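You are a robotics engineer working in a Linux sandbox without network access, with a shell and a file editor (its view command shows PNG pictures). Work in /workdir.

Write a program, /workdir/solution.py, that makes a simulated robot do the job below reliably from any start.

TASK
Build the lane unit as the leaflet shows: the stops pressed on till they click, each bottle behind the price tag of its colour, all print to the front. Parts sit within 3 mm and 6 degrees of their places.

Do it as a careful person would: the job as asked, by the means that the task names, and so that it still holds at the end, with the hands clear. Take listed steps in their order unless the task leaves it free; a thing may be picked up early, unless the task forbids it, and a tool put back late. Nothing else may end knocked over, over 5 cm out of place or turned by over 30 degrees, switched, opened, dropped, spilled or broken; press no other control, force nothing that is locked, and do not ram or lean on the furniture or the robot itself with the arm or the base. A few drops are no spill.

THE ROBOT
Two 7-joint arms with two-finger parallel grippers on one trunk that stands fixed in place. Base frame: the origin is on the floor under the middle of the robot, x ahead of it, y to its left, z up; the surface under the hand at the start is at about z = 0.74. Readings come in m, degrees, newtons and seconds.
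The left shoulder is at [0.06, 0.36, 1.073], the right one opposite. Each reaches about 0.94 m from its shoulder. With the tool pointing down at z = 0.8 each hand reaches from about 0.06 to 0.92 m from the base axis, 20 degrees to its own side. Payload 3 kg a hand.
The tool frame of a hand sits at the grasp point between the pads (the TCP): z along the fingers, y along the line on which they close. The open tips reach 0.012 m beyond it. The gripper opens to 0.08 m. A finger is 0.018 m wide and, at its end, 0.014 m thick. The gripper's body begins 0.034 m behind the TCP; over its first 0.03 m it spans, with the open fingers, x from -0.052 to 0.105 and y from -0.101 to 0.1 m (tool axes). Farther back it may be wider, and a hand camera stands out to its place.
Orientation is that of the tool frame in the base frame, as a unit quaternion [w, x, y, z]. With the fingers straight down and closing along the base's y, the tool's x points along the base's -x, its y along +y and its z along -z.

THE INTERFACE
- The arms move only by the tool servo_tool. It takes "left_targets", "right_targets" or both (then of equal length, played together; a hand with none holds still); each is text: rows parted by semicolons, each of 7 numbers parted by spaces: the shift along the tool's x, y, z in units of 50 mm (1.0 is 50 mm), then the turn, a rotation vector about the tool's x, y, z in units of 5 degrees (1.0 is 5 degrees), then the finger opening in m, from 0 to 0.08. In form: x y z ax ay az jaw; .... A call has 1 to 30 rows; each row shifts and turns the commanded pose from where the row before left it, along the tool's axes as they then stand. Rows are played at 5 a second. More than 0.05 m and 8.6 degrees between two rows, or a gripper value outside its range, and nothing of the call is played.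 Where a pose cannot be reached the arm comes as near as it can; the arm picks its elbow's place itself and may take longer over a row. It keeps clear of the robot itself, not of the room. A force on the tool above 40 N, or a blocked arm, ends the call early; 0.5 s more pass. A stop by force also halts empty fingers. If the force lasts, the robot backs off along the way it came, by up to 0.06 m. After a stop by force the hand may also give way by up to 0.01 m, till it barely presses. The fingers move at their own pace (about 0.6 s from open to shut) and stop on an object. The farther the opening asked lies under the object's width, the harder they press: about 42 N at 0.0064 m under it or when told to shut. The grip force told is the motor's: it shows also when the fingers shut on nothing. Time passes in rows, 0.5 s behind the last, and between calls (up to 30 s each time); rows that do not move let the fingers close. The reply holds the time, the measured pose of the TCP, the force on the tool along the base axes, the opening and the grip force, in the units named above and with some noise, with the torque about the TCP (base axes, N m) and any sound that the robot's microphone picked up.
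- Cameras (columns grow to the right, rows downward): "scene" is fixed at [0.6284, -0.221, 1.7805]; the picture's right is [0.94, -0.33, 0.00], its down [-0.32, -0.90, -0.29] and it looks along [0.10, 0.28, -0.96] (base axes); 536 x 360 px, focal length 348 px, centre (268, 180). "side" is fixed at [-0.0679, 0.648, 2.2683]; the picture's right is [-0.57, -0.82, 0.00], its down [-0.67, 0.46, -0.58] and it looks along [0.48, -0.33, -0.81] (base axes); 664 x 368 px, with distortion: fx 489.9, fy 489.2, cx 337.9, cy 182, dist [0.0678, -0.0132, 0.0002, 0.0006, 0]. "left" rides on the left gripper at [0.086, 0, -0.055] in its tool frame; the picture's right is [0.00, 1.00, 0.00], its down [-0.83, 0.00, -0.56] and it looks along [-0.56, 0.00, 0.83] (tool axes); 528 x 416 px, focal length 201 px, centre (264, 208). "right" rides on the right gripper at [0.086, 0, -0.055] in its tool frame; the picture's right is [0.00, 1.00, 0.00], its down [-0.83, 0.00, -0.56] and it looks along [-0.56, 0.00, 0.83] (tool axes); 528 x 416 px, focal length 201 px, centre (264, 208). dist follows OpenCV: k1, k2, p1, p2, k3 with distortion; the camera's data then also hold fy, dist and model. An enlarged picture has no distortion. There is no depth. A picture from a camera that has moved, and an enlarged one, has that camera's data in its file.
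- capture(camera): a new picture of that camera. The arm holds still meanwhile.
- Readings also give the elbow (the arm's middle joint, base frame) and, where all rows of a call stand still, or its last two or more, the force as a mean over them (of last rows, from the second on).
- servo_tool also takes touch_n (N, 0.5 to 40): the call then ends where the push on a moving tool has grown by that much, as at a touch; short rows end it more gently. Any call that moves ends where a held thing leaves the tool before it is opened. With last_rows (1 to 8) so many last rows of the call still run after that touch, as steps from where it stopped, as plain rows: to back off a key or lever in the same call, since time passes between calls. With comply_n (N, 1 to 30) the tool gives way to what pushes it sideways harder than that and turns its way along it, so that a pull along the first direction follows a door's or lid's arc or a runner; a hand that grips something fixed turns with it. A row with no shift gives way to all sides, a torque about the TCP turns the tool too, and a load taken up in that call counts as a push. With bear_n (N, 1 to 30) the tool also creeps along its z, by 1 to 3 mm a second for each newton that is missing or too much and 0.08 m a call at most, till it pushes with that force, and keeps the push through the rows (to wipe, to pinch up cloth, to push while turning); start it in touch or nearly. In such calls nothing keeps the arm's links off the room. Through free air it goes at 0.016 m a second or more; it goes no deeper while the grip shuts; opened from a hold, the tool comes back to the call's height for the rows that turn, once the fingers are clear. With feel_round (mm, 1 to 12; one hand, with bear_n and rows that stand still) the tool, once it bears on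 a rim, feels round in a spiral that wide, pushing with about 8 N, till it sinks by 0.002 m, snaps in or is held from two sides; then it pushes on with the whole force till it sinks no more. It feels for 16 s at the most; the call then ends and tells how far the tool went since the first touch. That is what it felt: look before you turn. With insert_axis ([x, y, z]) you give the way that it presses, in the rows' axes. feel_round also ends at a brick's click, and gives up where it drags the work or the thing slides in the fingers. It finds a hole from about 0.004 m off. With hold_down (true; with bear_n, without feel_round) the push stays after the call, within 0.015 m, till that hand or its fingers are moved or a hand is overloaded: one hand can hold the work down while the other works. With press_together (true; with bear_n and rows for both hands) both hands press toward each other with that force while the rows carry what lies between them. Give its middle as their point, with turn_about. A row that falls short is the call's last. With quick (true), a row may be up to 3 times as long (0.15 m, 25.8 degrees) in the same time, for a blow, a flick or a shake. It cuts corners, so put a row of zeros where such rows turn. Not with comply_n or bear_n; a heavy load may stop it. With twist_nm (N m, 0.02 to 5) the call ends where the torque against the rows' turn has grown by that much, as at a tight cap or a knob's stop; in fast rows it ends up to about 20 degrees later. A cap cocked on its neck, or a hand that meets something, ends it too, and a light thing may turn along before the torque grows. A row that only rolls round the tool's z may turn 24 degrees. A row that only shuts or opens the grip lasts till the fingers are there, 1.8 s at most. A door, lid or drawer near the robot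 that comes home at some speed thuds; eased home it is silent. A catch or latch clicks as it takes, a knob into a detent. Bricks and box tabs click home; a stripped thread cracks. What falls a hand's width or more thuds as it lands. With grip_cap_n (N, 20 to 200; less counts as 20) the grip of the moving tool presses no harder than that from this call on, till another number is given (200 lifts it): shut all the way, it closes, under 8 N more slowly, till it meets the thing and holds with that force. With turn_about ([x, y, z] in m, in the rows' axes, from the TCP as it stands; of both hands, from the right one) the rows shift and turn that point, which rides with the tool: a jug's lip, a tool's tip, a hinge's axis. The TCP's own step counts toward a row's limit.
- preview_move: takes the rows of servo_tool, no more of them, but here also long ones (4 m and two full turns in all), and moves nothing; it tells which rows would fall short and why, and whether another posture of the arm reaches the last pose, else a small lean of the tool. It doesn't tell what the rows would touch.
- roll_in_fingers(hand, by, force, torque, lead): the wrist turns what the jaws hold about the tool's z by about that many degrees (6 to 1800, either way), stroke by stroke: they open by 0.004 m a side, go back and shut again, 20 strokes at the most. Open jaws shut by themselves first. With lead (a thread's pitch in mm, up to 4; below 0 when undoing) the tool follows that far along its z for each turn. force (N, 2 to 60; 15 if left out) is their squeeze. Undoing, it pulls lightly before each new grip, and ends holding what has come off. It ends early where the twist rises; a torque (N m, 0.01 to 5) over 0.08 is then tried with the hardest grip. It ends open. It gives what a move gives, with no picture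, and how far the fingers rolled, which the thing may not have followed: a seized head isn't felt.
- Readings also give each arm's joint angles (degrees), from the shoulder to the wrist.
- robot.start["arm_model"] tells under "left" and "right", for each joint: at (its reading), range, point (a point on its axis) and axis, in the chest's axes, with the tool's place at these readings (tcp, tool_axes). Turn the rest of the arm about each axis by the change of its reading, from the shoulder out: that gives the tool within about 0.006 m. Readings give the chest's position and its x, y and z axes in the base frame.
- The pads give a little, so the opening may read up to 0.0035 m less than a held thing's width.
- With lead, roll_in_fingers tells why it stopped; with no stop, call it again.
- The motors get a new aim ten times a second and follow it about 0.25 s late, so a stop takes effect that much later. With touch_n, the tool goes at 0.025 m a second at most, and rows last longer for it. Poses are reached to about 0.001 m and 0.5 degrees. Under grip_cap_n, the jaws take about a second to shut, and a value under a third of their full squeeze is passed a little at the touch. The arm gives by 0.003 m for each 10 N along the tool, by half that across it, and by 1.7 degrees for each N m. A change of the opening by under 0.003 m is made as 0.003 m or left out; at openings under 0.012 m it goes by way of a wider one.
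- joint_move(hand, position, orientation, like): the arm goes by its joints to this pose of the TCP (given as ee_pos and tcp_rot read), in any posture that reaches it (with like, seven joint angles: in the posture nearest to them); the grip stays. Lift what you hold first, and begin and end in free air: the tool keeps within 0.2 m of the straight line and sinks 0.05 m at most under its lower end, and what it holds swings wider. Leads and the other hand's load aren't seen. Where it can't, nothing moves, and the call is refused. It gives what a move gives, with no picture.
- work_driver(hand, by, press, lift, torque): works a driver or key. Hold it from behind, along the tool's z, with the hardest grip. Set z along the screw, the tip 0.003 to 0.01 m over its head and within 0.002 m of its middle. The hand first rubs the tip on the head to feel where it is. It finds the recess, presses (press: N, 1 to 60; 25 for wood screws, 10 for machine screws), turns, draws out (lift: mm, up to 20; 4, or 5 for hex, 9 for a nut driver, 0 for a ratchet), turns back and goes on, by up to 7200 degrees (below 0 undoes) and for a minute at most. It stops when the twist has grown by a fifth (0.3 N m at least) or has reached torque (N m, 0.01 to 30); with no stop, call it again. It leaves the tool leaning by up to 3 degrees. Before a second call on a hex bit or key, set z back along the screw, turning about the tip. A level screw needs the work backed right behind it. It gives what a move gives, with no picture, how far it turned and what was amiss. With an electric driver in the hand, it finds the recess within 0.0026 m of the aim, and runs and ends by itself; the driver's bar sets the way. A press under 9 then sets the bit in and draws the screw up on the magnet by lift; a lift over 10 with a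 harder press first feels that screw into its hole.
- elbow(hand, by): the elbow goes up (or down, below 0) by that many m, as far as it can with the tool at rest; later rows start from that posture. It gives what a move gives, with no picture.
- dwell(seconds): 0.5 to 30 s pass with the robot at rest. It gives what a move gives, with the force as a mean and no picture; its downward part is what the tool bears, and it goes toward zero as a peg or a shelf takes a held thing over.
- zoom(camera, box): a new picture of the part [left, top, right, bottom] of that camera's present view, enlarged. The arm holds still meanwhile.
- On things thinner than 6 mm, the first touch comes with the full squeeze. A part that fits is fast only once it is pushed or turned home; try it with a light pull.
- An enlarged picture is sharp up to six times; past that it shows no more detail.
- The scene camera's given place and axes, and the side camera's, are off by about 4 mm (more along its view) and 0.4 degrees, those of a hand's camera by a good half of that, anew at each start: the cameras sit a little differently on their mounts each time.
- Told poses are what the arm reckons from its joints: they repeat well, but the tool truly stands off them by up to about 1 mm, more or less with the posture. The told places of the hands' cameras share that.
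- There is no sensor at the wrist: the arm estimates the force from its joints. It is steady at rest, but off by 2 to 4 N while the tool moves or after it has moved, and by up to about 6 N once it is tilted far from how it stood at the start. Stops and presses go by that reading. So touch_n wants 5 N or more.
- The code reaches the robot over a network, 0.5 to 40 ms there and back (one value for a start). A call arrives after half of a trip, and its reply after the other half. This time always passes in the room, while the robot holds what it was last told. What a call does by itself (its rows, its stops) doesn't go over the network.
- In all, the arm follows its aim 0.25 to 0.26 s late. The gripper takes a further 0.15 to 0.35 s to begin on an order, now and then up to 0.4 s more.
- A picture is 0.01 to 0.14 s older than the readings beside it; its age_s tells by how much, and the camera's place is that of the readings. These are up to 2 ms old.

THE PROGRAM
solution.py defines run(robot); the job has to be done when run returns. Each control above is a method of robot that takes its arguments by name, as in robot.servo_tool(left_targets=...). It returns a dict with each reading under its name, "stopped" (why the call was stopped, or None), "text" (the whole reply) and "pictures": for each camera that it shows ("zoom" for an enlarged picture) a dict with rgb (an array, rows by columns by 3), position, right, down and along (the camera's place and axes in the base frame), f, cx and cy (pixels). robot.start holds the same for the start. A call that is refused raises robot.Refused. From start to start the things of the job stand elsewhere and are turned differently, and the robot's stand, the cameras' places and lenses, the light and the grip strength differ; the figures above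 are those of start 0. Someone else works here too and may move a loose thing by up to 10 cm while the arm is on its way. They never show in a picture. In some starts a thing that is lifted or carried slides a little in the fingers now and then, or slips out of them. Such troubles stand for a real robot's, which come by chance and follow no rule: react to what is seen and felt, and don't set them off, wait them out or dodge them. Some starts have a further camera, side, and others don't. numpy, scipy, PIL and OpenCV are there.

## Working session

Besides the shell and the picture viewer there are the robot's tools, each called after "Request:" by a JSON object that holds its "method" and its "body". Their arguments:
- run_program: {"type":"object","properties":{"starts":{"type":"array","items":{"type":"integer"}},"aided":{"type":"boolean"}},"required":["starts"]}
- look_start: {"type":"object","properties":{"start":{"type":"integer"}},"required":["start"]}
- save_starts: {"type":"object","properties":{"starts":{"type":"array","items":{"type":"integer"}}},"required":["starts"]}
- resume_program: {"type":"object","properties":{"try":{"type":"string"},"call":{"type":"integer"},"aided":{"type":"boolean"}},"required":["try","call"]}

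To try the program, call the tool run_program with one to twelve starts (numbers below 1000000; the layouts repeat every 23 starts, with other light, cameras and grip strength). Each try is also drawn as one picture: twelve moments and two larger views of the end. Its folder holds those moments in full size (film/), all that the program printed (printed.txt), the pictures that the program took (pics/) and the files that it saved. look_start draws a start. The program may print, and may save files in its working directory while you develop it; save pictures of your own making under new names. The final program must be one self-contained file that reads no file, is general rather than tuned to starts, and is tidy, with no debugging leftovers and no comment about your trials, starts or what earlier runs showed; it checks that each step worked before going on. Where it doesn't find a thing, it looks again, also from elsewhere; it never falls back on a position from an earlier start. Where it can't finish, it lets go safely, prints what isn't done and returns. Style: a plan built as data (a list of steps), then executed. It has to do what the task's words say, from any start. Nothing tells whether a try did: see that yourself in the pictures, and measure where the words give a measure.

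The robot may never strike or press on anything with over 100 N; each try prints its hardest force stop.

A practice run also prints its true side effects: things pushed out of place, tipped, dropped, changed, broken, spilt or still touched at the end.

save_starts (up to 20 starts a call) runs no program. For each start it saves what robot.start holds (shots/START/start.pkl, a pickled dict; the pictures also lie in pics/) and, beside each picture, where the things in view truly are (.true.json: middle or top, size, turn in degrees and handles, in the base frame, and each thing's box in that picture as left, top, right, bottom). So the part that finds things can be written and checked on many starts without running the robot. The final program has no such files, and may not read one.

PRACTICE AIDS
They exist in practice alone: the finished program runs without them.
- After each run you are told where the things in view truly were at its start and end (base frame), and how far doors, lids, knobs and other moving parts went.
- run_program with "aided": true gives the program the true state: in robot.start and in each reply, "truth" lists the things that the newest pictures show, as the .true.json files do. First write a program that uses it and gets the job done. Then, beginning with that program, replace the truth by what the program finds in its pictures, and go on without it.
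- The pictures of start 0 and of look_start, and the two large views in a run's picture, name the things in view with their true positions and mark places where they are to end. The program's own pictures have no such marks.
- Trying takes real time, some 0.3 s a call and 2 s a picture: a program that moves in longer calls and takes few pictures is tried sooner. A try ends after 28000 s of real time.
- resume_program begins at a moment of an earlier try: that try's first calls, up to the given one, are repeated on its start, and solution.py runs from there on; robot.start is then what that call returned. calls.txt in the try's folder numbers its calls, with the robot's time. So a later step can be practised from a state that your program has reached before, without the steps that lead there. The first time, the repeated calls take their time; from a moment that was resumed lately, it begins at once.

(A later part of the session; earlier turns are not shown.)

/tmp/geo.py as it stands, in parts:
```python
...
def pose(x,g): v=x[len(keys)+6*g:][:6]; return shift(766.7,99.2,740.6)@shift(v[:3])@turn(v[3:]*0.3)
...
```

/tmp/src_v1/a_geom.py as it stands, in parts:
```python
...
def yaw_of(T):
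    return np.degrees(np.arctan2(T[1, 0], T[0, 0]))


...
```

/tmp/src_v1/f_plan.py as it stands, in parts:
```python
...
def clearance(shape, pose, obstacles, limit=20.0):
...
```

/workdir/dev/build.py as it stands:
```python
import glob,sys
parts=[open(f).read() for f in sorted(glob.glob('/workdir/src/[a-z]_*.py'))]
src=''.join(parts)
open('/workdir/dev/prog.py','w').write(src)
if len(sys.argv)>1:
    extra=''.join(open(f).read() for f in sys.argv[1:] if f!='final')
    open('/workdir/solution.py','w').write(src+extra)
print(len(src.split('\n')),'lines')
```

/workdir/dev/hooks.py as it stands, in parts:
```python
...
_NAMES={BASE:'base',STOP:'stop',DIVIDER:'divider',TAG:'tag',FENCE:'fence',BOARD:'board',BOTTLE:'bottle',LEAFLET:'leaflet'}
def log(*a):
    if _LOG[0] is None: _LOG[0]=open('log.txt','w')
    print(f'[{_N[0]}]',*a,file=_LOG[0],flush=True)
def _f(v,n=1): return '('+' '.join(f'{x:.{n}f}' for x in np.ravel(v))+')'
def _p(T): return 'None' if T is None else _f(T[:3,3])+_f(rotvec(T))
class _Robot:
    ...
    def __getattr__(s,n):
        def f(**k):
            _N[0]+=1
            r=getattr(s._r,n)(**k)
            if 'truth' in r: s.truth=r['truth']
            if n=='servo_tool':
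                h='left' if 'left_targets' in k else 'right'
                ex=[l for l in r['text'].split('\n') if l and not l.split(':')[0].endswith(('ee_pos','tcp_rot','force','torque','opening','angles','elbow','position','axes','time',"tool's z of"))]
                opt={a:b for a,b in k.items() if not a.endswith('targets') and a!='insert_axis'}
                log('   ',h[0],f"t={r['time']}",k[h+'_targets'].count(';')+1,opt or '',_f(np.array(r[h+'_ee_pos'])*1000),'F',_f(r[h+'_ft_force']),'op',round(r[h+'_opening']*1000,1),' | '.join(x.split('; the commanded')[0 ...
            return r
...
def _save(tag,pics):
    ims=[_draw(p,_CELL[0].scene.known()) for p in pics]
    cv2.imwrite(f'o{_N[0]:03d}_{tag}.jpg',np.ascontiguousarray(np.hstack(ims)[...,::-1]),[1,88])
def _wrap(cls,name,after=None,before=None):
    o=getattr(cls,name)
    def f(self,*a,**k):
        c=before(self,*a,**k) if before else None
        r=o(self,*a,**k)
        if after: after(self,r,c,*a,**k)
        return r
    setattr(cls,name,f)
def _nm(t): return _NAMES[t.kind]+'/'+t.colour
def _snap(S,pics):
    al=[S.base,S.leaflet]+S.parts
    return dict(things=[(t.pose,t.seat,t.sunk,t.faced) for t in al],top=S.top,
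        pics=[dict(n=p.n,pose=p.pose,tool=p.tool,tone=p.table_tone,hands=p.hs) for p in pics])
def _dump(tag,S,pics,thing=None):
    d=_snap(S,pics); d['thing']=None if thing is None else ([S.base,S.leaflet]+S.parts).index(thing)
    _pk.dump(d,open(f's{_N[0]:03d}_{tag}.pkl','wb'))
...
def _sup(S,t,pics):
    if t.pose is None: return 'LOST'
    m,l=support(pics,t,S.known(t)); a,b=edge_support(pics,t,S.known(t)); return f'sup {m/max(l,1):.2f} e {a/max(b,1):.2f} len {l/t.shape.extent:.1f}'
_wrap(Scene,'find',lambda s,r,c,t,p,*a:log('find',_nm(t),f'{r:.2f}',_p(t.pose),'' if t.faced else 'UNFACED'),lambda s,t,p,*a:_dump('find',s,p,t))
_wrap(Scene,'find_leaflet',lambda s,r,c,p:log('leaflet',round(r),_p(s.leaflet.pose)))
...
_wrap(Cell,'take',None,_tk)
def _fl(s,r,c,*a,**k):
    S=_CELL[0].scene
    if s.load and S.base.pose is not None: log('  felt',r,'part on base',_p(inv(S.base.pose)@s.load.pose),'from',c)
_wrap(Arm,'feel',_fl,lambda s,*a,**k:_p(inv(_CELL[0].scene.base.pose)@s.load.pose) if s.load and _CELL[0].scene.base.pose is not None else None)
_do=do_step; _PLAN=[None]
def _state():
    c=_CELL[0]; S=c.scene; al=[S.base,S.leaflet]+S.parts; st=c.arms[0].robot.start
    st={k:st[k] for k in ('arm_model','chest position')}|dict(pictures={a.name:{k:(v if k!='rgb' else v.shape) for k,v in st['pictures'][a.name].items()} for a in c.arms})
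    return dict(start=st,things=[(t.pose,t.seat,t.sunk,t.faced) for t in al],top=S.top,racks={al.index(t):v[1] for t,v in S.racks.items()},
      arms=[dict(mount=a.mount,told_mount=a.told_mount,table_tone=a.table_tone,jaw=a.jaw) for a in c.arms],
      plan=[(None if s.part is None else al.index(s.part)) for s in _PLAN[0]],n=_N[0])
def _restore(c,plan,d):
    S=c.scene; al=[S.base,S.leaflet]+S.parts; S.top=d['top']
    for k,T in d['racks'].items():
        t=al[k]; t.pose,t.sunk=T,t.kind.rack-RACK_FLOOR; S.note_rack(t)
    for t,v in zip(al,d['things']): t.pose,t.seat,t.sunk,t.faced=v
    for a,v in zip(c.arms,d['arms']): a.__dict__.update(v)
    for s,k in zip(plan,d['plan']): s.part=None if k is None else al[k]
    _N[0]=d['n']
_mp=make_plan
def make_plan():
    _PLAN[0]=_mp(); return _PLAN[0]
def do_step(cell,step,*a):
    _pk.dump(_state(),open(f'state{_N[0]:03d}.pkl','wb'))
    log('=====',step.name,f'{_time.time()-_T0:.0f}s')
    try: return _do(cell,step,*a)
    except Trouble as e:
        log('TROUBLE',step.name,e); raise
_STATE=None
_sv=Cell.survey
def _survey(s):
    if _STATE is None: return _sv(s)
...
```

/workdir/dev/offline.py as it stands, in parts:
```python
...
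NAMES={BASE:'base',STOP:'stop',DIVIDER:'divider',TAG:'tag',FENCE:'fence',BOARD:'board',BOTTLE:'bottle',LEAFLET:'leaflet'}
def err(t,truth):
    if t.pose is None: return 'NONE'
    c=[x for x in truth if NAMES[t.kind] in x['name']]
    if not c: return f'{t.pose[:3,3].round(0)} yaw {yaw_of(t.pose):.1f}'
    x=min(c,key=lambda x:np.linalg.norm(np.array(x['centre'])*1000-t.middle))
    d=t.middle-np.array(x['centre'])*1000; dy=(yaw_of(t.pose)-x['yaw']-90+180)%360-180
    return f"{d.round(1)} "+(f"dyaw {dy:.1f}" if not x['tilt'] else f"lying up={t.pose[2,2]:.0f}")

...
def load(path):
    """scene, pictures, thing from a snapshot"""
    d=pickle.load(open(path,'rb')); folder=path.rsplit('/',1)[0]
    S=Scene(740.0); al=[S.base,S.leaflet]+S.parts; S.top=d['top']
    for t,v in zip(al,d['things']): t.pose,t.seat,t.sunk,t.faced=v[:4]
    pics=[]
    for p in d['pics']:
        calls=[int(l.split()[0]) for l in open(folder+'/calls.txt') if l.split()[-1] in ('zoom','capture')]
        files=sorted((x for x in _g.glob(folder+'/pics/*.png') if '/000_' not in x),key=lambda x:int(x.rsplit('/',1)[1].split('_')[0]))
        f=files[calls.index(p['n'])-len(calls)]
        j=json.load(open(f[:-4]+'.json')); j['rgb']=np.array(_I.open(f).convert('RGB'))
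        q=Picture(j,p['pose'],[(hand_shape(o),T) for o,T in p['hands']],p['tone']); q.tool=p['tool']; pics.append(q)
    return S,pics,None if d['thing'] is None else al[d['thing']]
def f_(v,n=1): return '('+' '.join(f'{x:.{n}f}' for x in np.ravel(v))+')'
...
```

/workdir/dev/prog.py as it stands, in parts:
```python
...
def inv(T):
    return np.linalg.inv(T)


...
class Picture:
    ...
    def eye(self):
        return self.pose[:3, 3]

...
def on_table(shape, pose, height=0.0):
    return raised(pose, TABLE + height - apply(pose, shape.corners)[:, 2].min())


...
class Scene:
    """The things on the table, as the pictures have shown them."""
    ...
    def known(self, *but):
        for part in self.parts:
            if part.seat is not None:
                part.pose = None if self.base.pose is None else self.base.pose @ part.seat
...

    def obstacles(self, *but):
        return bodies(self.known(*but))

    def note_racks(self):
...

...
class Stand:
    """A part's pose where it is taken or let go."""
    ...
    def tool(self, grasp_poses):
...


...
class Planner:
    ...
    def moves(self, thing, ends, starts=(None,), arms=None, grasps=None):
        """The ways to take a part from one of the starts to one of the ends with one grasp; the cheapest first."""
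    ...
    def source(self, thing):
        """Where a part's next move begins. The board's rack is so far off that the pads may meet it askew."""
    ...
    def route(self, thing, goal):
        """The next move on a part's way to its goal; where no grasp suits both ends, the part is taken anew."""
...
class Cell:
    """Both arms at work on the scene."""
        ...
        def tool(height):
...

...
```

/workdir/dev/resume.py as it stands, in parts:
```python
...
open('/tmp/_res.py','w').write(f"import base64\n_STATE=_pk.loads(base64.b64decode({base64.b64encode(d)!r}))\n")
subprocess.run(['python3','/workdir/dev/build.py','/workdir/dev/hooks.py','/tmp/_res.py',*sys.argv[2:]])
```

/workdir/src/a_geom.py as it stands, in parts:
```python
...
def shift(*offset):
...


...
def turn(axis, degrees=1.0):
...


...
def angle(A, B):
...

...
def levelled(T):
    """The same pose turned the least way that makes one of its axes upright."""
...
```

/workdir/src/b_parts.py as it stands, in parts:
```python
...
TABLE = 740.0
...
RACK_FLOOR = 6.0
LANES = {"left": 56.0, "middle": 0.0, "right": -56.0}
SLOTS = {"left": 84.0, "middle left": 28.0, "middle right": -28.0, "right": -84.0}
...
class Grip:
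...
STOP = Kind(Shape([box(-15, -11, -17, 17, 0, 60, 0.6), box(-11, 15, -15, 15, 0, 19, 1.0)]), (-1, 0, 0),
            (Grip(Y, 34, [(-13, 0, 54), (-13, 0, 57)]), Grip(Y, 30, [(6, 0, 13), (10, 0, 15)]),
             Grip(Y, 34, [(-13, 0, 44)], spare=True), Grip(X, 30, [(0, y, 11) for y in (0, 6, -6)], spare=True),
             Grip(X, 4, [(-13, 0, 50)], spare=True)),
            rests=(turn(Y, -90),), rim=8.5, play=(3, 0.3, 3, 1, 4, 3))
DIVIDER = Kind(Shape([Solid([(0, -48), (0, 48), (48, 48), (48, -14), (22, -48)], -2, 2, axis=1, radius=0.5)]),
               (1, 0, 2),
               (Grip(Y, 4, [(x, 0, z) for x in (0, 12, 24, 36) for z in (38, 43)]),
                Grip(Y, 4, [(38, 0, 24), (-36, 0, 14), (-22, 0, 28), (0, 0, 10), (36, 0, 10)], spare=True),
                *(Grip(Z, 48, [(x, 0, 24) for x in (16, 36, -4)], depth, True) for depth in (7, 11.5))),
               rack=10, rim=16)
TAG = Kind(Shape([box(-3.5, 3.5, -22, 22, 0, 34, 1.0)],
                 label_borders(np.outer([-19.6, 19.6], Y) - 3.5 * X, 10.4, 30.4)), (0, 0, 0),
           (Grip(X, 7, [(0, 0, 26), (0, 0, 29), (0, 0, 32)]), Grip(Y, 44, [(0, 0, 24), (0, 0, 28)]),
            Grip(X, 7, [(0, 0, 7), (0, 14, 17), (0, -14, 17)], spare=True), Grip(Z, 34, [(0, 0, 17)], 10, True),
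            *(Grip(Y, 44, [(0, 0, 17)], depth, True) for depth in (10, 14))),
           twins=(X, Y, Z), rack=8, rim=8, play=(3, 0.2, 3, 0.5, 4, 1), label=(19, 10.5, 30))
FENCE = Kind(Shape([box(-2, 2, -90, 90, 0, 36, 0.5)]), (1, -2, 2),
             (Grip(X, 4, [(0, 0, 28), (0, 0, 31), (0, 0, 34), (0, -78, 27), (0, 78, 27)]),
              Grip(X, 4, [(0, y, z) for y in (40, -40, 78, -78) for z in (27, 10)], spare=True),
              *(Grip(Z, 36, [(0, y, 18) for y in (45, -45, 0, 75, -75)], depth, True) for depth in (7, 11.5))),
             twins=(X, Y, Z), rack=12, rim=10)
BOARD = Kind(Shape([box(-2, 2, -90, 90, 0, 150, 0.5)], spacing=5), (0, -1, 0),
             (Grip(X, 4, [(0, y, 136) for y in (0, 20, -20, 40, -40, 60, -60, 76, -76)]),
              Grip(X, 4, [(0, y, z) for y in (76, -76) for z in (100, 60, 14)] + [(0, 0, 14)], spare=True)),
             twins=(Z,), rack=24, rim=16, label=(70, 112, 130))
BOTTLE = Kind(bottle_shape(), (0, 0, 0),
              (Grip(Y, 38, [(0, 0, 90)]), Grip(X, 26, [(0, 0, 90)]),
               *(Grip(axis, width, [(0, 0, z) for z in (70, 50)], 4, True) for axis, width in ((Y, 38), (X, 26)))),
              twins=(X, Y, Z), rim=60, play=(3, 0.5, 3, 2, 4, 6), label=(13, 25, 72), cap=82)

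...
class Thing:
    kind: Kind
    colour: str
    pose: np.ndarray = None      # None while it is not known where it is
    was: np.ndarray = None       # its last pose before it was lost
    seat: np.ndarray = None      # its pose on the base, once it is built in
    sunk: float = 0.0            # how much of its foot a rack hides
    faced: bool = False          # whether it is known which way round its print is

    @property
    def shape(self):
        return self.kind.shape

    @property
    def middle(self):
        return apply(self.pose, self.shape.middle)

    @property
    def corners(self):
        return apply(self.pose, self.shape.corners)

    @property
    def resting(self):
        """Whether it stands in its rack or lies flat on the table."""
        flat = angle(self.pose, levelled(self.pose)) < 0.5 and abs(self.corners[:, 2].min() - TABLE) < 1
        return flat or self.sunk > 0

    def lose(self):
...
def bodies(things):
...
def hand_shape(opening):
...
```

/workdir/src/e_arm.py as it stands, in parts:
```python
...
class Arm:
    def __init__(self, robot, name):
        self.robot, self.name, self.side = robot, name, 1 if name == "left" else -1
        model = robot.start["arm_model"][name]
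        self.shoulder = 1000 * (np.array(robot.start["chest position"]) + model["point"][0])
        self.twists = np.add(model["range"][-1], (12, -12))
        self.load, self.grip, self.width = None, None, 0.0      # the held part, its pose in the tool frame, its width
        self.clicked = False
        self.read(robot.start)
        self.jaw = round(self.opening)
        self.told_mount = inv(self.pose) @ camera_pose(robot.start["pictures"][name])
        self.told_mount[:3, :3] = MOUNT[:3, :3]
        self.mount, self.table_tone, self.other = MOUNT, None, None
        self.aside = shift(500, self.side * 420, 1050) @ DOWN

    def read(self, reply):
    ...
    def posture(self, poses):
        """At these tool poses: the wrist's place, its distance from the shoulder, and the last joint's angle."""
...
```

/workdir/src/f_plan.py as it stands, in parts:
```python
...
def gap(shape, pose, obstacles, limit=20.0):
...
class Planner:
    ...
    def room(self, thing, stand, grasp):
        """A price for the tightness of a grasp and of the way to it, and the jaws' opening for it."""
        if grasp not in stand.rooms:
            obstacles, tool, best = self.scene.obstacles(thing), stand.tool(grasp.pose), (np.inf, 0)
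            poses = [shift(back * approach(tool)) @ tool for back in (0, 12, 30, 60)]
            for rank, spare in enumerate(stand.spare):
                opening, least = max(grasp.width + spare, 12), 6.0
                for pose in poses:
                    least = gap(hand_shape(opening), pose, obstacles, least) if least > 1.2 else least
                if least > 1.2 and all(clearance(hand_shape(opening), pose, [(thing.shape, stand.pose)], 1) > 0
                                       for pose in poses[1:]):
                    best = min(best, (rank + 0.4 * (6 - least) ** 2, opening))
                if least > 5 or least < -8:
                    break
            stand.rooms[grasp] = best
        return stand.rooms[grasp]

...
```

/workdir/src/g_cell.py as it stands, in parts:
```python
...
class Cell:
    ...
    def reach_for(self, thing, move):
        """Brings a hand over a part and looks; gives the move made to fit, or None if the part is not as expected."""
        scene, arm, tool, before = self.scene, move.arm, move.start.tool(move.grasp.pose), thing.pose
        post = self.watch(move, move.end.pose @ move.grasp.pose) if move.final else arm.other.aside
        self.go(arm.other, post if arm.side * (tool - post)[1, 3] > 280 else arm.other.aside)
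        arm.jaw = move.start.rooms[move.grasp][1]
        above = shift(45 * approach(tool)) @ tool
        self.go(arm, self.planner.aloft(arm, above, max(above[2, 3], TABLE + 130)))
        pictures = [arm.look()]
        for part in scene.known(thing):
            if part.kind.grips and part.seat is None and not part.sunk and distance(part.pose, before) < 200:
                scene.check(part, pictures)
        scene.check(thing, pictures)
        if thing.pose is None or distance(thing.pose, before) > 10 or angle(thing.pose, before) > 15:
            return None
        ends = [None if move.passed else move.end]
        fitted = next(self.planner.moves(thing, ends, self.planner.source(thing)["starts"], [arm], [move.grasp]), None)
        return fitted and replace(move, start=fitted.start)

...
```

```bash
cd /workdir && python3 - <<'EOF'
p='src/b_parts.py'; s=open(p).read()
s=s.replace('''        flat = angle(self.pose, levelled(self.pose)) < 0.5 and abs(self.corners[:, 2].min() - TABLE) < 1
        return flat or self.sunk > 0
''','''        height = self.corners[:, 2].min() - TABLE
        return angle(self.pose, levelled(self.pose)) < 0.5 and min(abs(height), abs(height - RACK_FLOOR)) < 0.5
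''')
open(p,'w').write(s)
p='src/e_arm.py'; s=open(p).read()
s=s.replace("        self.clicked = False\n","        self.clicked = self.fell_short = False\n")
open(p,'w').write(s)
p='dev/hooks.py'; s=open(p).read()
a=s.index('def _snap'); b=s.index('def _dump')
s=s[:a]+'''def _scene(S):
    al=[S.base,S.leaflet]+S.parts
    return dict(things=[(t.pose,t.seat,t.sunk,t.faced,t.was) for t in al],top=S.top,racks={al.index(t):r.pose for t,r in S.racks.items()})
def _snap(S,pics):
    return _scene(S)|dict(pics=[dict(n=p.n,pose=p.pose,tool=p.tool,tone=p.table_tone,hands=p.hs) for p in pics])
'''+s[b:]
a=s.index("_wrap(Scene,'find',"); b=s.index("def _fl(")
s=s[:a]+'''def _tru(t):
    tr=_CELL[0].arms[0].robot.truth
    c=[x for x in (tr.get('things',[]) if isinstance(tr,dict) else tr) if _NAMES[t.kind] in x['name']]
    if not c or t.pose is None: return ''
    x=min(c,key=lambda x:np.linalg.norm(np.array(x['centre'])*1000-t.middle))
    return f"TRUTH d{_f(t.middle-np.array(x['centre'])*1000)} yaw {x.get('yaw')} tilt {x.get('tilt')}"
def _fi(s,r,c,t,p):
    log('find',_nm(t),_sup(s,t,p),_p(t.pose),'' if t.faced else 'UNFACED','' if t.pose is None or t.resting else 'ODD',f'{_time.time()-c:.0f}s',_tru(t) if t.was is not None else '')
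    if t.was is not None and p: _save('find',p)
_wrap(Scene,'find',_fi,lambda s,t,p:(_dump('find',s,p,t),_time.time())[1])
_wrap(Scene,'find_leaflet',lambda s,r,c,p:log('leaflet',_p(s.leaflet.pose)))
_wrap(Cell,'look_for',lambda s,r,c,t,p=():_save('survey',p) if len(t)>3 and p else None)
_wrap(Scene,'check',lambda s,r,c,t,p:(log('check',_nm(t),_sup(s,t,p),'moved',_p(None if t.pose is None else inv(c)@t.pose)),_save('check',p)),lambda s,t,p:(_dump('check',s,p,t),t.pose)[1])
_wrap(Scene,'register',lambda s,r,c,p:log('register',bool(r),_sup(s,s.base,p),_p(s.base.pose),[_f(f.change,2) for f in (r or [])[1:]][1:]),lambda s,p:_dump('reg',s,p,next((a.load for a in _CELL[0].arms if a.load),None)))
_wrap(Scene,'in_hand',lambda s,r,c,t,p,f=():(log('in_hand',_nm(t),_sup(s,t,p),'slid',_p(inv(p[0].tool)@t.pose@inv(c)@p[0].tool),'on base',_p(inv(s.base.pose)@t.pose),'' if t.faced else 'UNFACED'),_save('hand',p)),lambda s,t,p,f=():(f or _dump('hand',s,p,t),t.pose)[1])
_wrap(Scene,'sits',lambda s,r,c,t,p:log('sits',_nm(t),r,c),lambda s,t,p:(_dump('sits'+str(s.parts.index(t)),s,p,t),s.known(),_sup(s,t,p))[2])
def _ds(m):
    if m is None: return 'NONE'
    g=m.grasp.pose; q=lambda S:'-' if S is None else f"lean{np.degrees(np.arccos(min(1,-S.tool(g)[2,2]))):.0f} r{m.arm.posture(S.tool(g))[1]:.0f} q{m.arm.posture(S.tool(g))[2]:.0f}"+(f' askew{S.askew}' if S.askew else '')
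    return f"{m.arm.name} {m.price:.0f} {_f(g[:3,3],0)} w{m.grasp.width} {q(m.start)} -> {q(m.end)} "+('final' if m.final else f'PASS {_f(m.passed.pose[:3,3],0)} w{m.passed.width}' if m.passed else 'via')
_wrap(Planner,'route',lambda s,r,c,t,g:log('ROUTE',_nm(t),_ds(r),f'{_time.time()-c:.0f}s'),lambda *a:_time.time())
_wrap(Arm,'can_follow',lambda s,r,c,p:r or log('preview refused',s.name,len(p),_p(p[-1])))
'''+s[b:]
a=s.index("_do=do_step"); b=s.index("_STATE=None")
s=s[:a]+'''_PLAN=[None]
def _state():
    c=_CELL[0]; S=c.scene; al=[S.base,S.leaflet]+S.parts; st=c.arms[0].robot.start
    st={k:st[k] for k in ('arm_model','chest position')}|dict(pictures={a.name:{k:(v if k!='rgb' else np.shape(v)) for k,v in st['pictures'][a.name].items()} for a in c.arms})
    return _scene(S)|dict(start=st,n=_N[0],
      arms=[dict(mount=a.mount,told_mount=a.told_mount,table_tone=a.table_tone,jaw=a.jaw,grip=a.grip,width=a.width,load=a.load and al.index(a.load)) for a in c.arms])
def _restore(c,plan,d):
    S=c.scene; al=[S.base,S.leaflet]+S.parts; S.top=d['top']
    S.racks={al[k]:Thing(al[k].kind.holder,'table',T) for k,T in d['racks'].items()}
    for t,v in zip(al,d['things']):
        t.pose,t.seat,t.sunk,t.faced,t.was=v
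        if t.seat is not None: t.seat=next(s.seat for s in plan if np.allclose(s.seat,t.seat))
    for a,v in zip(c.arms,d['arms']):
        a.__dict__.update(v); a.load=a.load and al[a.load]
    _N[0]=d['n']
_mp=make_plan
def make_plan():
    _PLAN[0]=_mp(); return _PLAN[0]
_do=Cell.install
def _install(cell,thing,seat):
    _pk.dump(_state(),open(f'state{_N[0]:03d}.pkl','wb'))
    log('=====',next(s.name for s in _PLAN[0] if s.seat is seat),f'{_time.time()-_T0:.0f}s')
    try: return _do(cell,thing,seat)
    except Trouble as e:
        log('TROUBLE',e); raise
Cell.install=_install
'''+s[b:]
s=s.replace("h='left' if 'left_targets'","h='left' if 'left_targets'")
s=s.replace("            _N[0]+=1\n","            _N[0]+=1\n")
open(p,'w').write(s)
p='dev/offline.py'; s=open(p).read()
s=s.replace("S=Scene(740.0)","S=Scene()").replace("    for t,v in zip(al,d['things']): t.pose,t.seat,t.sunk,t.faced=v[:4]\n","    for t,v in zip(al,d['things']): t.pose,t.seat,t.sunk,t.faced,t.was=(*v,None)[:5]\n    S.racks={al[k]:Thing(al[k].kind.holder,'table',T) for k,T in d.get('racks',{}).items()}\n")
s=s.replace("def err(","def yaw_of(T): return np.degrees(np.arctan2(-T[0,1],T[1,1]))\ndef err(")
open(p,'w').write(s)
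EOF
cat > dev/plan_test.py <<'EOF'
import sys; sys.path.insert(0,'/workdir/dev')
from offline import *
import glob
class R: pass
def scene_of(i):
    th={}
    for f in glob.glob(f'/workdir/shots/{i}/pics/*.true.json'):
        for t in json.load(open(f))['things']: th[(t['name'],tuple(t['centre']))]=t
    r=R(); r.start=pickle.load(open(f'/workdir/shots/{i}/start.pkl','rb'))
    S=Scene(); S.top=np.array([[540,-550],[1200,-550],[1200,650],[540,650]],np.float32)
    free=[S.base]+S.parts
    for t in th.values():
        k=[k for k,n in NAMES.items() if n in t['name'] or (n=='base' and 'unit base' in t['name'])]
        if not k: continue
        p=next(p for p in free if p.kind is k[0]); free.remove(p)
        p.sunk=p.kind.rack; p.faced=True
        p.pose=on_table(p.shape,shift(np.array(t['centre'])*1000)@turn(Z,t['yaw']+90)@(turn(Y,-90) if t['tilt'] else np.eye(4))@shift(-p.shape.middle),6*bool(p.sunk))
    by=next((p.pose[1,3]-280 for p in S.parts if p.kind in(BOARD,FENCE) and p.pose is not None),None)
    if S.base.pose is None: S.base.pose=shift(765,by,740)
    by=S.base.pose[1,3]
    for k,xy in ((BOARD,[(868,280)]),(FENCE,[(802,280)]),(DIVIDER,[(665,202+45*j) for j in range(4)]),(TAG,[(745,-360),(745,-285),(745,-210)])):
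        for p,(x,y) in zip([p for p in S.parts if p.kind is k],xy): p.pose,p.sunk,p.faced=shift(x,by+y,746),k.rack,True
    S.note_racks()
    arms=[Arm(r,'left'),Arm(r,'right')]; arms[0].other,arms[1].other=arms[::-1]
    return S,arms
SEQ=[(STOP,shift(8.6,y,14)) for y in LANES.values()]+[(DIVIDER,shift(13.2,y,14)) for y in list(SLOTS.values())[::-1]]+[(TAG,shift(-67,y,14)) for y in (56,-56,0)]+[(FENCE,shift(-41,0,14))]+[(BOTTLE,shift(-21,y,14)) for y in (56,-56,0)]+[(BOARD,shift(67.5,0,14))]
def desc(m):
    if m is None: return 'NONE'
    g=m.grasp.pose; q=lambda S:'-' if S is None else f"lean{np.degrees(np.arccos(min(1,-S.tool(g)[2,2]))):.0f} r{m.arm.posture(S.tool(g))[1]:.0f} q{m.arm.posture(S.tool(g))[2]:.0f}"+(f' askew{S.askew}' if S.askew else '')
    return f"{m.arm.name[0]} {m.price:.0f} {f_(g[:3,3],0)} w{m.grasp.width} {q(m.start)} -> {q(m.end)} "+('final' if m.final else f'PASS {f_(m.passed.pose[:3,3],0)} w{m.passed.width}' if m.passed else 'via')
def play(P,t,seat,verbose):
    out=[]
    for leg in range(4):
        t0=time.time(); m=P.route(t,Stand(P.scene.base.pose@seat,(8,5)))
        if verbose: print(NAMES[t.kind],desc(m),f'{time.time()-t0:.1f}s')
        out.append('NONE' if not m else f"{m.arm.name[0]}{m.price:.0f}"+('' if m.final else '~' if m.passed else '>'))
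        for a in P.arms: a.load=None
        if not m or m.final: break
        t.pose,t.sunk=m.end.pose,0
        if m.passed: o=m.arm.other; o.load,o.grip,o.width=t,inv(m.passed.pose),m.passed.width
        else: t.pose=on_table(t.shape,levelled(t.pose))
    for a in P.arms: a.load=None
    return ''.join(out)
if __name__=='__main__':
  verbose=len(sys.argv)<4
  for i in map(int,sys.argv[1:]):
    S,arms=scene_of(i); P=Planner(S,arms); print('==',i,S.base.pose[1,3],end=' ' if not verbose else '\n'); T0=time.time()
    for kind,seat in SEQ:
        c=[p for p in S.parts if p.kind is kind and p.seat is None and p.pose is not None]
        if not c: print('?',end=' '); continue
        r=play(P,c[0],seat,verbose)
        if not verbose: print(NAMES[kind][:2]+':'+r,end=' ')
        c[0].seat=seat; c[0].sunk=0
    print(f'{time.time()-T0:.0f}s')
EOF
python3 dev/build.py dev/hooks.py && python3 dev/plan_test.py 1 && (python3 dev/plan_test.py 0 2 3 4 > /tmp/a.txt & python3 dev/plan_test.py 5 6 7 8; wait; cat /tmp/a.txt)
```

```text
1717 lines
== 1 0.0
stop r 40 (10 0 15) w30 lean30 r496 q65 -> lean45 r658 q35 via 1.5s
stop r 5 (-13 0 54) w34 lean25 r452 q53 -> lean25 r667 q39 final 0.0s
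stop r 3 (-13 0 57) w34 lean15 r435 q-20 -> lean15 r660 q31 final 0.1s
stop r 3 (-13 0 57) w34 lean5 r429 q-45 -> lean5 r663 q24 final 0.1s
divider l 0 (0 0 38) w4 lean0 r544 q15 -> lean0 r529 q-17 via 4.3s
divider l 0 (0 0 38) w4 lean0 r529 q-17 -> lean0 r529 q-17 via 3.5s
divider l 0 (0 0 38) w4 lean0 r529 q-17 -> lean0 r529 q-17 via 3.4s
divider l 0 (0 0 38) w4 lean0 r529 q-17 -> lean0 r529 q-17 via 3.4s
divider l 7 (12 0 43) w4 lean25 r480 q14 -> lean25 r679 q35 final 0.1s
divider l 3 (12 0 43) w4 lean20 r483 q8 -> lean20 r663 q29 final 0.1s
divider l 2 (12 0 38) w4 lean10 r505 q2 -> lean10 r667 q22 final 0.1s
tag r 4 (0 0 28) w44 lean5 r588 q0 -> lean5 r665 q34 final 0.3s
tag r 1 (0 0 28) w44 lean0 r608 q6 -> lean0 r625 q25 final 0.2s
tag r 29 (0 0 28) w44 lean15 r577 q14 -> lean15 r470 q42 via 3.0s
tag r 3 (0 0 32) w7 lean0 r503 q-54 -> lean0 r650 q-61 final 0.2s
fence l 57 (0 78 27) w4 lean55 r694 q72 -> lean55 r451 q88 via 2.9s
fence l 10 (0 0 34) w4 lean5 r553 q-42 -> lean5 r664 q-63 final 0.9s
bottle r 4 (0 0 90) w38 lean20 r615 q-7 -> lean20 r659 q36 final 0.2s
bottle r 1 (0 0 90) w38 lean10 r657 q-0 -> lean10 r630 q26 final 0.0s
bottle r 12 (0 0 90) w26 lean30 r692 q-82 -> lean30 r647 q-74 final 0.1s
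board l 52 (0 76 136) w4 lean25 r712 q-97 askew-4 -> lean25 r710 q-77 final 0.4s
25s
== 5 50.0 st:r36>l0 st:r47>r11 st:r3 di:l8 di:l3 di:l2 di:l1 ta:r7 ta:r5 ta:r32>r6 fe:l63>l10 bo:r8 bo:r3 bo:r35 bo:l48 12s
== 6 -50.0 st:r40>r3 st:r3 st:r3 di:r10 di:l19 di:l7 di:l3 ta:r1 ta:r1 ta:r3 fe:l54>r10 bo:r24 bo:r0 bo:r46>r2 bo:l59 5s
== 7 50.0 st:l7 st:r7 st:r41>r3 di:l8 di:l3 di:l2 di:l1 ta:r7 ta:r1 ta:r6 fe:l63>l10 bo:r8 bo:r10 bo:r42>l4 bo:l48 6s
== 8 0.0 st:r6 st:r4 st:r3 di:l21 di:l7 di:l3 di:l2 ta:r4 ta:r1 ta:r14 fe:l57>l10 bo:r4 bo:r30 bo:r29>r2 bo:l51 6s
== 0 100.0 st:l3 st:r12 st:r6 di:l4 di:l2 di:l1 di:l0 ta:r14 ta:r3 ta:r16 fe:l65>l11 bo:r16 bo:r35 bo:r15 bo:l45 6s
== 2 50.0 st:r11 st:r44>l8 st:r3 di:l8 di:l3 di:l2 di:l1 ta:r7 ta:r1 ta:r14 fe:l63>l10 bo:r10 bo:r1 bo:r7 bo:l48 6s
== 3 100.0 st:l1 st:l7 st:r6 di:l4 di:l2 di:l1 di:l0 ta:r14 ta:r3 ta:r14 fe:l65>l11 bo:r16 bo:r3 bo:l27 bo:l45 4s
== 4 0.0 st:r5 st:r38>r3 st:r3 di:l23 di:l7 di:l3 di:l2 ta:r4 ta:r1 ta:r3 fe:l56>l10 bo:r23 bo:r0 bo:r13 bo:l51 7s
```

```bash
cd /workdir && python3 - <<'EOF'
p='src/b_parts.py'; s=open(p).read()
s=s.replace('''for z in (38, 43)]),
                Grip(Y, 4, [(38, 0, 24), (-36, 0, 14), (-22, 0, 28), (0, 0, 10), (36, 0, 10)], spare=True),''','''for z in (38, 43)] + [(-29, 0, 28), (-33, 0, 26)]),
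                Grip(Y, 4, [(38, 0, 24), (-36, 0, 12), (0, 0, 10), (36, 0, 10)], spare=True),''')
open(p,'w').write(s)
p='src/f_plan.py'; s=open(p).read()
s=s.replace('''            obstacles, tool, best = self.scene.obstacles(thing), stand.tool(grasp.pose), (np.inf, 0)
''','''            others, tool, best = self.scene.known(thing), stand.tool(grasp.pose), (np.inf, 0)
            fixed, loose = (bodies(other for other in others if other.loose == wanted) for wanted in (False, True))
''')
s=s.replace('''                for pose in poses:
                    least = gap(hand_shape(opening), pose, obstacles, least) if least > 1.2 else least
''','''                for pose, (obstacles, doubt) in product(poses, ((fixed, 0), (loose, 3))):
                    if least > 1.2:
                        least = min(least, clearance(hand_shape(opening), pose, obstacles, least + doubt) - doubt)
''')
open(p,'w').write(s)
p='src/b_parts.py'; s=open(p).read()
s=s.replace('''    @property
    def resting(self):''','''    @property
    def loose(self):
        return bool(self.kind.grips) and self.seat is None and not self.sunk

    @property
    def resting(self):''')
open(p,'w').write(s)
p='src/g_cell.py'; s=open(p).read()
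s=s.replace("if part.kind.grips and part.seat is None and not part.sunk and distance","if part.loose and distance")
open(p,'w').write(s)
EOF
python3 dev/build.py dev/hooks.py && (python3 dev/plan_test.py 0 1 2 3 4 5 6 7 8 9 10 > /tmp/a.txt & python3 dev/plan_test.py 11 12 13 14 15 16 17 18 19 20 21 22 >/tmp/b.txt; wait; cat /tmp/a.txt /tmp/b.txt); python3 dev/plan_test.py 6 | tail -1;  python3 dev/plan_test.py 6 0 | grep board
```

```text
1723 lines
== 0 100.0 st:l3 st:r12 st:r6 di:l4 di:l2 di:l1 di:l0 ta:r14 ta:r3 ta:r21 fe:l65>l11 bo:r16 bo:r35 bo:r15 bo:l45 6s
== 1 0.0 st:r40>r5 st:r3 st:r3 di:l25 di:l7 di:l3 di:l2 ta:r4 ta:r1 ta:r31>r3 fe:l57>l10 bo:r4 bo:r2 bo:r12 bo:l52 7s
== 2 50.0 st:r11 st:r44>l8 st:r3 di:l10 di:l3 di:l2 di:l1 ta:r7 ta:r1 ta:r16 fe:l63>l10 bo:r10 bo:r1 bo:r7 bo:l48 5s
== 3 100.0 st:l1 st:l7 st:r6 di:l4 di:l2 di:l1 di:l0 ta:r14 ta:r3 ta:r16 fe:l65>l11 bo:r17 bo:r3 bo:l27 bo:l45 4s
== 4 0.0 st:r5 st:r38>r3 st:r3 di:l24 di:l7 di:l3 di:l2 ta:r4 ta:r1 ta:r3 fe:l56>l10 bo:r23 bo:r0 bo:r13 bo:l51 6s
== 5 50.0 st:r36>l0 st:r47>r11 st:r3 di:l8 di:l3 di:l2 di:l1 ta:r7 ta:r6 ta:r32>r6 fe:l63>l10 bo:r8 bo:r3 bo:r35 bo:l48 8s
== 6 -50.0 st:r39>r3 st:r3 st:r3 di:r10 di:l19 di:l7 di:l3 ta:r1 ta:r1 ta:r3 fe:l54>r10 bo:r24 bo:r0 bo:r46>r2 bo:l59 5s
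== 7 50.0 st:l7 st:r7 st:r40>r3 di:l8 di:l3 di:l2 di:l1 ta:r7 ta:r1 ta:r6 fe:l63>l10 bo:r8 bo:r10 bo:r42>l4 bo:l48 6s
== 8 0.0 st:r6 st:r4 st:r3 di:l21 di:l7 di:l3 di:l2 ta:r4 ta:r1 ta:r17 fe:l57>l10 bo:r6 bo:r30 bo:r29>r2 bo:l51 5s
== 9 -50.0 st:r1 st:r37>r3 st:r3 di:r10 di:l19 di:l7 di:l3 ta:r1 ta:r1 ta:r21 fe:l54>r10 bo:r9 bo:r21 bo:r21 bo:l59 6s
== 10 50.0 st:l3 st:r7 st:r4 di:l10 di:l3 di:l2 di:l1 ta:r7 ta:r2 ta:r6 fe:l63>l10 bo:r8 bo:r9 bo:r30>l4 bo:l48 5s
== 11 50.0 st:r11 st:r7 st:r42>r5 di:l8 di:l3 di:l2 di:l1 ta:r7 ta:r2 ta:r8 fe:l63>l10 bo:r10 bo:r2 bo:r25 bo:l48 7s
== 12 0.0 st:r5 st:r3 st:r37>r3 di:l21 di:l7 di:l3 di:l2 ta:r4 ta:r1 ta:r28>r2 fe:l56>l10 bo:r4 bo:r12 bo:r30>r2 bo:l51 9s
== 13 50.0 st:r38>l3 st:r7 st:r39>r3 di:l8 di:l3 di:l2 di:l1 ta:r8 ta:r1 ta:r6 fe:l63>l10 bo:r21 bo:r1 bo:r7 bo:l48 6s
== 14 50.0 st:l6 st:r7 st:r3 di:l8 di:l3 di:l2 di:l1 ta:r7 ta:r6 ta:r6 fe:l62>l10 bo:NONE bo:r2 bo:r7 bo:l48 4s
== 15 0.0 st:r5 st:r3 st:r38>r3 di:l21 di:l7 di:l3 di:l2 ta:r4 ta:r1 ta:r29>r3 fe:l57>l10 bo:r14 bo:r30 bo:r5 bo:l52 8s
== 16 50.0 st:r40>l4 st:r7 st:r42>r5 di:l8 di:l3 di:l2 di:l1 ta:r7 ta:r1 ta:r6 fe:l63>l10 bo:r8 bo:r2 bo:r31>l4 bo:l48 6s
== 17 100.0 st:l0 st:l5 st:r6 di:l4 di:l2 di:l1 di:l0 ta:r14 ta:r3 ta:r32>l5 fe:l65>l11 bo:r24 bo:r3 bo:r32>l6 bo:l45 7s
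== 18 100.0 st:l3 st:r12 st:r40>r7 di:l4 di:l2 di:l1 di:l0 ta:r14 ta:r3 ta:r31>l5 fe:l65>l11 bo:r16 bo:r13 bo:r20 bo:l45 8s
== 19 100.0 st:l1 st:l10 st:r41>r6 di:l4 di:l2 di:l1 di:l0 ta:r14 ta:r3 ta:r13 fe:l65>l11 bo:NONE bo:r4 bo:r36>l6 bo:l45 6s
== 20 100.0 st:l35>l1 st:l10 st:r6 di:l4 di:l2 di:l1 di:l0 ta:r14 ta:r6 ta:r32>l5 fe:l65>l11 bo:r16 bo:r3 bo:r16 bo:l45 7s
== 21 50.0 st:r14 st:r8 st:r4 di:l8 di:l3 di:l2 di:l1 ta:r7 ta:r1 ta:r32>r6 fe:l63>l10 bo:r8 bo:r8 bo:r33>r6 bo:l48 7s
== 22 50.0 st:l6 st:r7 st:r3 di:l15 di:l3 di:l2 di:l1 ta:r7 ta:r4 ta:r12 fe:l63>l10 bo:r9 bo:r0 bo:r24 bo:l48 4s
7s
board l 59 (0 76 136) w4 lean40 r714 q-98 askew-4 -> lean40 r712 q-80 final 0.4s
board l 45 (0 20 136) w4 lean16 r711 q-97 askew-4 -> lean15 r707 q-77 final 0.1s
```

```bash
cd /workdir && cat > /tmp/t6.py <<'EOF'
import sys; sys.path.insert(0,'/workdir/dev')
from plan_test import *
for i in range(23):
    S,arms=scene_of(i); P=Planner(S,arms)
    for p in S.parts:
        if p.kind in (STOP,TAG): p.pose=None
    B=[p for p in S.parts if p.kind is BOTTLE and p.pose is not None]
    out=[]
    for b in B:
        m=next(P.moves(b,[None],**P.source(b)),None)
        out.append(f"{f_(b.pose[:2,3],0)} {yaw_of(b.pose):.0f}: "+(f'{m.price:.0f}' if m else 'NONE'))
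    print(i,' | '.join(out))
EOF
python3 /tmp/t6.py
```

```text
0 (838 -194) 34: 1 | (943 -192) -42: NONE | (819 -80) -9: 1
1 (801 -177) 20: 0 | (836 -321) 3: 2 | (855 -252) -11: 3
2 (894 -175) 4: 3 | (826 -326) -46: 1 | (815 -130) -19: 1
3 (871 -190) 18: 1 | (843 -301) -20: 1 | (824 -82) 90: 1
4 (950 -259) 24: 16 | (812 -379) 16: 0 | (808 -160) 44: 0
5 (797 -238) 18: 0 | (867 -284) -36: 2 | (823 -147) 35: 0
6 (955 -316) 31: 19 | (791 -467) -33: 0 | (947 -230) 11: 15
7 (859 -247) -24: 1 | (909 -341) -42: 8 | (903 -114) 39: 9
8 (818 -306) 36: 0 | (879 -325) 133: 4 | (848 -182) 24: 1
9 (896 -322) 49: 5 | (960 -357) -4: 20 | (849 -233) 14: 0
10 (818 -265) 45: 0 | (905 -341) -128: 7 | (817 -117) 101: 0
11 (812 -234) 37: 0 | (834 -310) -81: 0 | (859 -120) -8: 3
12 (843 -300) -7: 0 | (930 -380) -30: 12 | (859 -187) 172: 1
13 (935 -203) 25: 12 | (808 -306) -42: 0 | (832 -106) -25: 2
14 (941 -152) 138: NONE | (844 -234) -28: 1 | (793 -211) 3: 0
15 (931 -266) 21: 8 | (955 -354) 38: 23 | (814 -226) 5: 0
16 (840 -218) -20: 1 | (865 -285) -24: 1 | (830 -93) 8: 1
17 (923 -149) 30: 12 | (848 -307) 12: 0 | (816 -134) 108: 0
18 (812 -171) 10: 0 | (838 -291) 95: 0 | (828 -81) -5: 1
19 (951 -171) -6: NONE | (828 -304) -58: 0 | (886 -137) 24: 3
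20 (806 -191) 8: 0 | (849 -291) 42: 1 | (809 -111) -0: 0
21 (844 -248) 11: 0 | (906 -261) -109: 5 | (824 -145) 160: 1
22 (810 -232) 58: 0 | (817 -312) 4: 0 | (797 -125) 38: 0
```

```bash
cd /workdir && cat > /tmp/t6.py <<'EOF'
import sys; sys.path.insert(0,'/workdir/dev')
from plan_test import *
for i in (0,14,19,9,15,6):
    S,arms=scene_of(i); P=Planner(S,arms)
    for kind,seat in SEQ[:11]:
        c=[p for p in S.parts if p.kind is kind and p.seat is None]; c[0].seat=seat; c[0].sunk=0
    B=[p for p in S.parts if p.kind is BOTTLE and p.pose is not None]
    b=max(B,key=lambda b:b.pose[0,3]); T=b.pose
    for o in B:
        if o is not b: o.pose=None
    for y in (56,0,-56):
        b.pose=T; print(i,y,play(P,b,shift(-21,y,14),True))
EOF
python3 /tmp/t6.py
```

```text
bottle r 65 (0 0 90) w26 lean65 r714 q-81 -> lean65 r426 q-76 via 0.7s
bottle l 7 (0 0 90) w38 lean5 r661 q-18 -> lean5 r609 q17 final 0.0s
0 56 r65>l7
bottle r 65 (0 0 90) w26 lean65 r714 q-81 -> lean65 r426 q-76 via 0.4s
bottle l 7 (0 0 90) w38 lean5 r661 q-18 -> lean5 r628 q21 final 0.0s
0 0 r65>l7
bottle r 35 (0 0 90) w26 lean65 r714 q-81 -> lean65 r649 q-93 final 0.0s
0 -56 r35
bottle NONE 0.0s
14 56 NONE
bottle NONE 0.0s
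14 0 NONE
bottle NONE 0.0s
14 -56 NONE
bottle NONE 0.0s
19 56 NONE
bottle NONE 0.0s
19 0 NONE
bottle NONE 0.0s
19 -56 NONE
bottle r 22 (0 0 90) w38 lean45 r710 q8 -> lean45 r593 q49 final 0.0s
9 56 r22
bottle r 22 (0 0 90) w38 lean45 r710 q8 -> lean45 r567 q44 final 0.0s
9 0 r22
bottle r 21 (0 0 90) w38 lean45 r710 q8 -> lean45 r544 q38 final 0.0s
9 -56 r21
bottle r 32 (0 0 90) w38 lean60 r712 q-75 -> lean60 r612 q71 final 0.0s
15 56 r32
bottle r 30 (0 0 90) w38 lean60 r712 q-75 -> lean60 r583 q68 final 0.0s
15 0 r30
bottle r 30 (0 0 90) w38 lean60 r712 q-75 -> lean60 r558 q65 final 0.0s
15 -56 r30
bottle r 24 (0 0 90) w38 lean50 r710 q-53 -> lean50 r590 q54 final 0.0s
6 56 r24
bottle r 24 (0 0 90) w38 lean50 r710 q-53 -> lean50 r563 q50 final 0.0s
6 0 r24
bottle r 24 (0 0 90) w38 lean50 r710 q-53 -> lean50 r541 q44 final 0.0s
6 -56 r24
```

```bash
cd /workdir && python3 - <<'EOF'
p='src/b_parts.py'; s=open(p).read()
s=s.replace('''              (Grip(Y, 38, [(0, 0, 90)]), Grip(X, 26, [(0, 0, 90)]),
               *(Grip(axis, width, [(0, 0, z) for z in (70, 50)], 4, True) for axis, width in ((Y, 38), (X, 26)))),
''','''              tuple(Grip(axis, width, [(0, 0, z) for z in heights], depth, spare)
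                    for axis, width in ((Y, 38), (X, 26))
                    for heights, depth, spare in (([90], 0, False), ([93], 7.5, False), ([70, 50], 4, True))),
''')
open(p,'w').write(s)
EOF
python3 dev/build.py dev/hooks.py; python3 /tmp/t6.py
```

```text
1724 lines
bottle r 49 (-0 -7 96) w26 lean65 r707 q99 -> lean65 r690 q91 final 0.8s
0 56 r49
bottle r 39 (0 -6 97) w26 lean55 r711 q-69 -> lean55 r668 q-83 final 0.0s
0 0 r39
bottle r 35 (0 0 90) w26 lean65 r714 q-81 -> lean65 r649 q-93 final 0.0s
0 -56 r35
bottle r 68 (-0 6 97) w26 lean60 r712 q-72 -> lean60 r426 q57 via 0.5s
bottle l 6 (0 0 90) w26 lean0 r651 q51 -> lean0 r642 q-70 final 0.0s
14 56 r68>l6
bottle r 67 (-0 6 97) w26 lean60 r712 q-72 -> lean60 r415 q49 via 0.5s
bottle r 5 (0 0 90) w38 lean15 r502 q-87 -> lean15 r668 q34 final 0.0s
14 0 r67>r5
bottle r 64 (-0 6 97) w26 lean60 r712 q-72 -> lean60 r415 q49 via 0.5s
bottle r 2 (0 0 90) w38 lean5 r505 q-82 -> lean5 r667 q28 final 0.0s
14 -56 r64>r2
bottle r 40 (-6 0 98) w38 lean50 r712 q37 -> lean50 r670 q63 final 0.0s
19 56 r40
bottle r 37 (-6 0 98) w38 lean50 r712 q37 -> lean50 r635 q60 final 0.0s
19 0 r37
bottle r 35 (-6 0 98) w38 lean50 r712 q37 -> lean50 r603 q57 final 0.0s
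19 -56 r35
bottle r 22 (0 0 90) w38 lean45 r710 q8 -> lean45 r593 q49 final 0.0s
9 56 r22
bottle r 22 (0 0 90) w38 lean45 r710 q8 -> lean45 r567 q44 final 0.0s
9 0 r22
bottle r 21 (0 0 90) w38 lean45 r710 q8 -> lean45 r544 q38 final 0.0s
9 -56 r21
bottle r 32 (0 0 90) w38 lean60 r712 q-75 -> lean60 r612 q71 final 0.0s
15 56 r32
bottle r 30 (0 0 90) w38 lean60 r712 q-75 -> lean60 r583 q68 final 0.0s
15 0 r30
bottle r 30 (0 0 90) w38 lean60 r712 q-75 -> lean60 r558 q65 final 0.0s
15 -56 r30
bottle r 24 (0 0 90) w38 lean50 r710 q-53 -> lean50 r590 q54 final 0.0s
6 56 r24
bottle r 24 (0 0 90) w38 lean50 r710 q-53 -> lean50 r563 q50 final 0.0s
6 0 r24
bottle r 24 (0 0 90) w38 lean50 r710 q-53 -> lean50 r541 q44 final 0.0s
6 -56 r24
```

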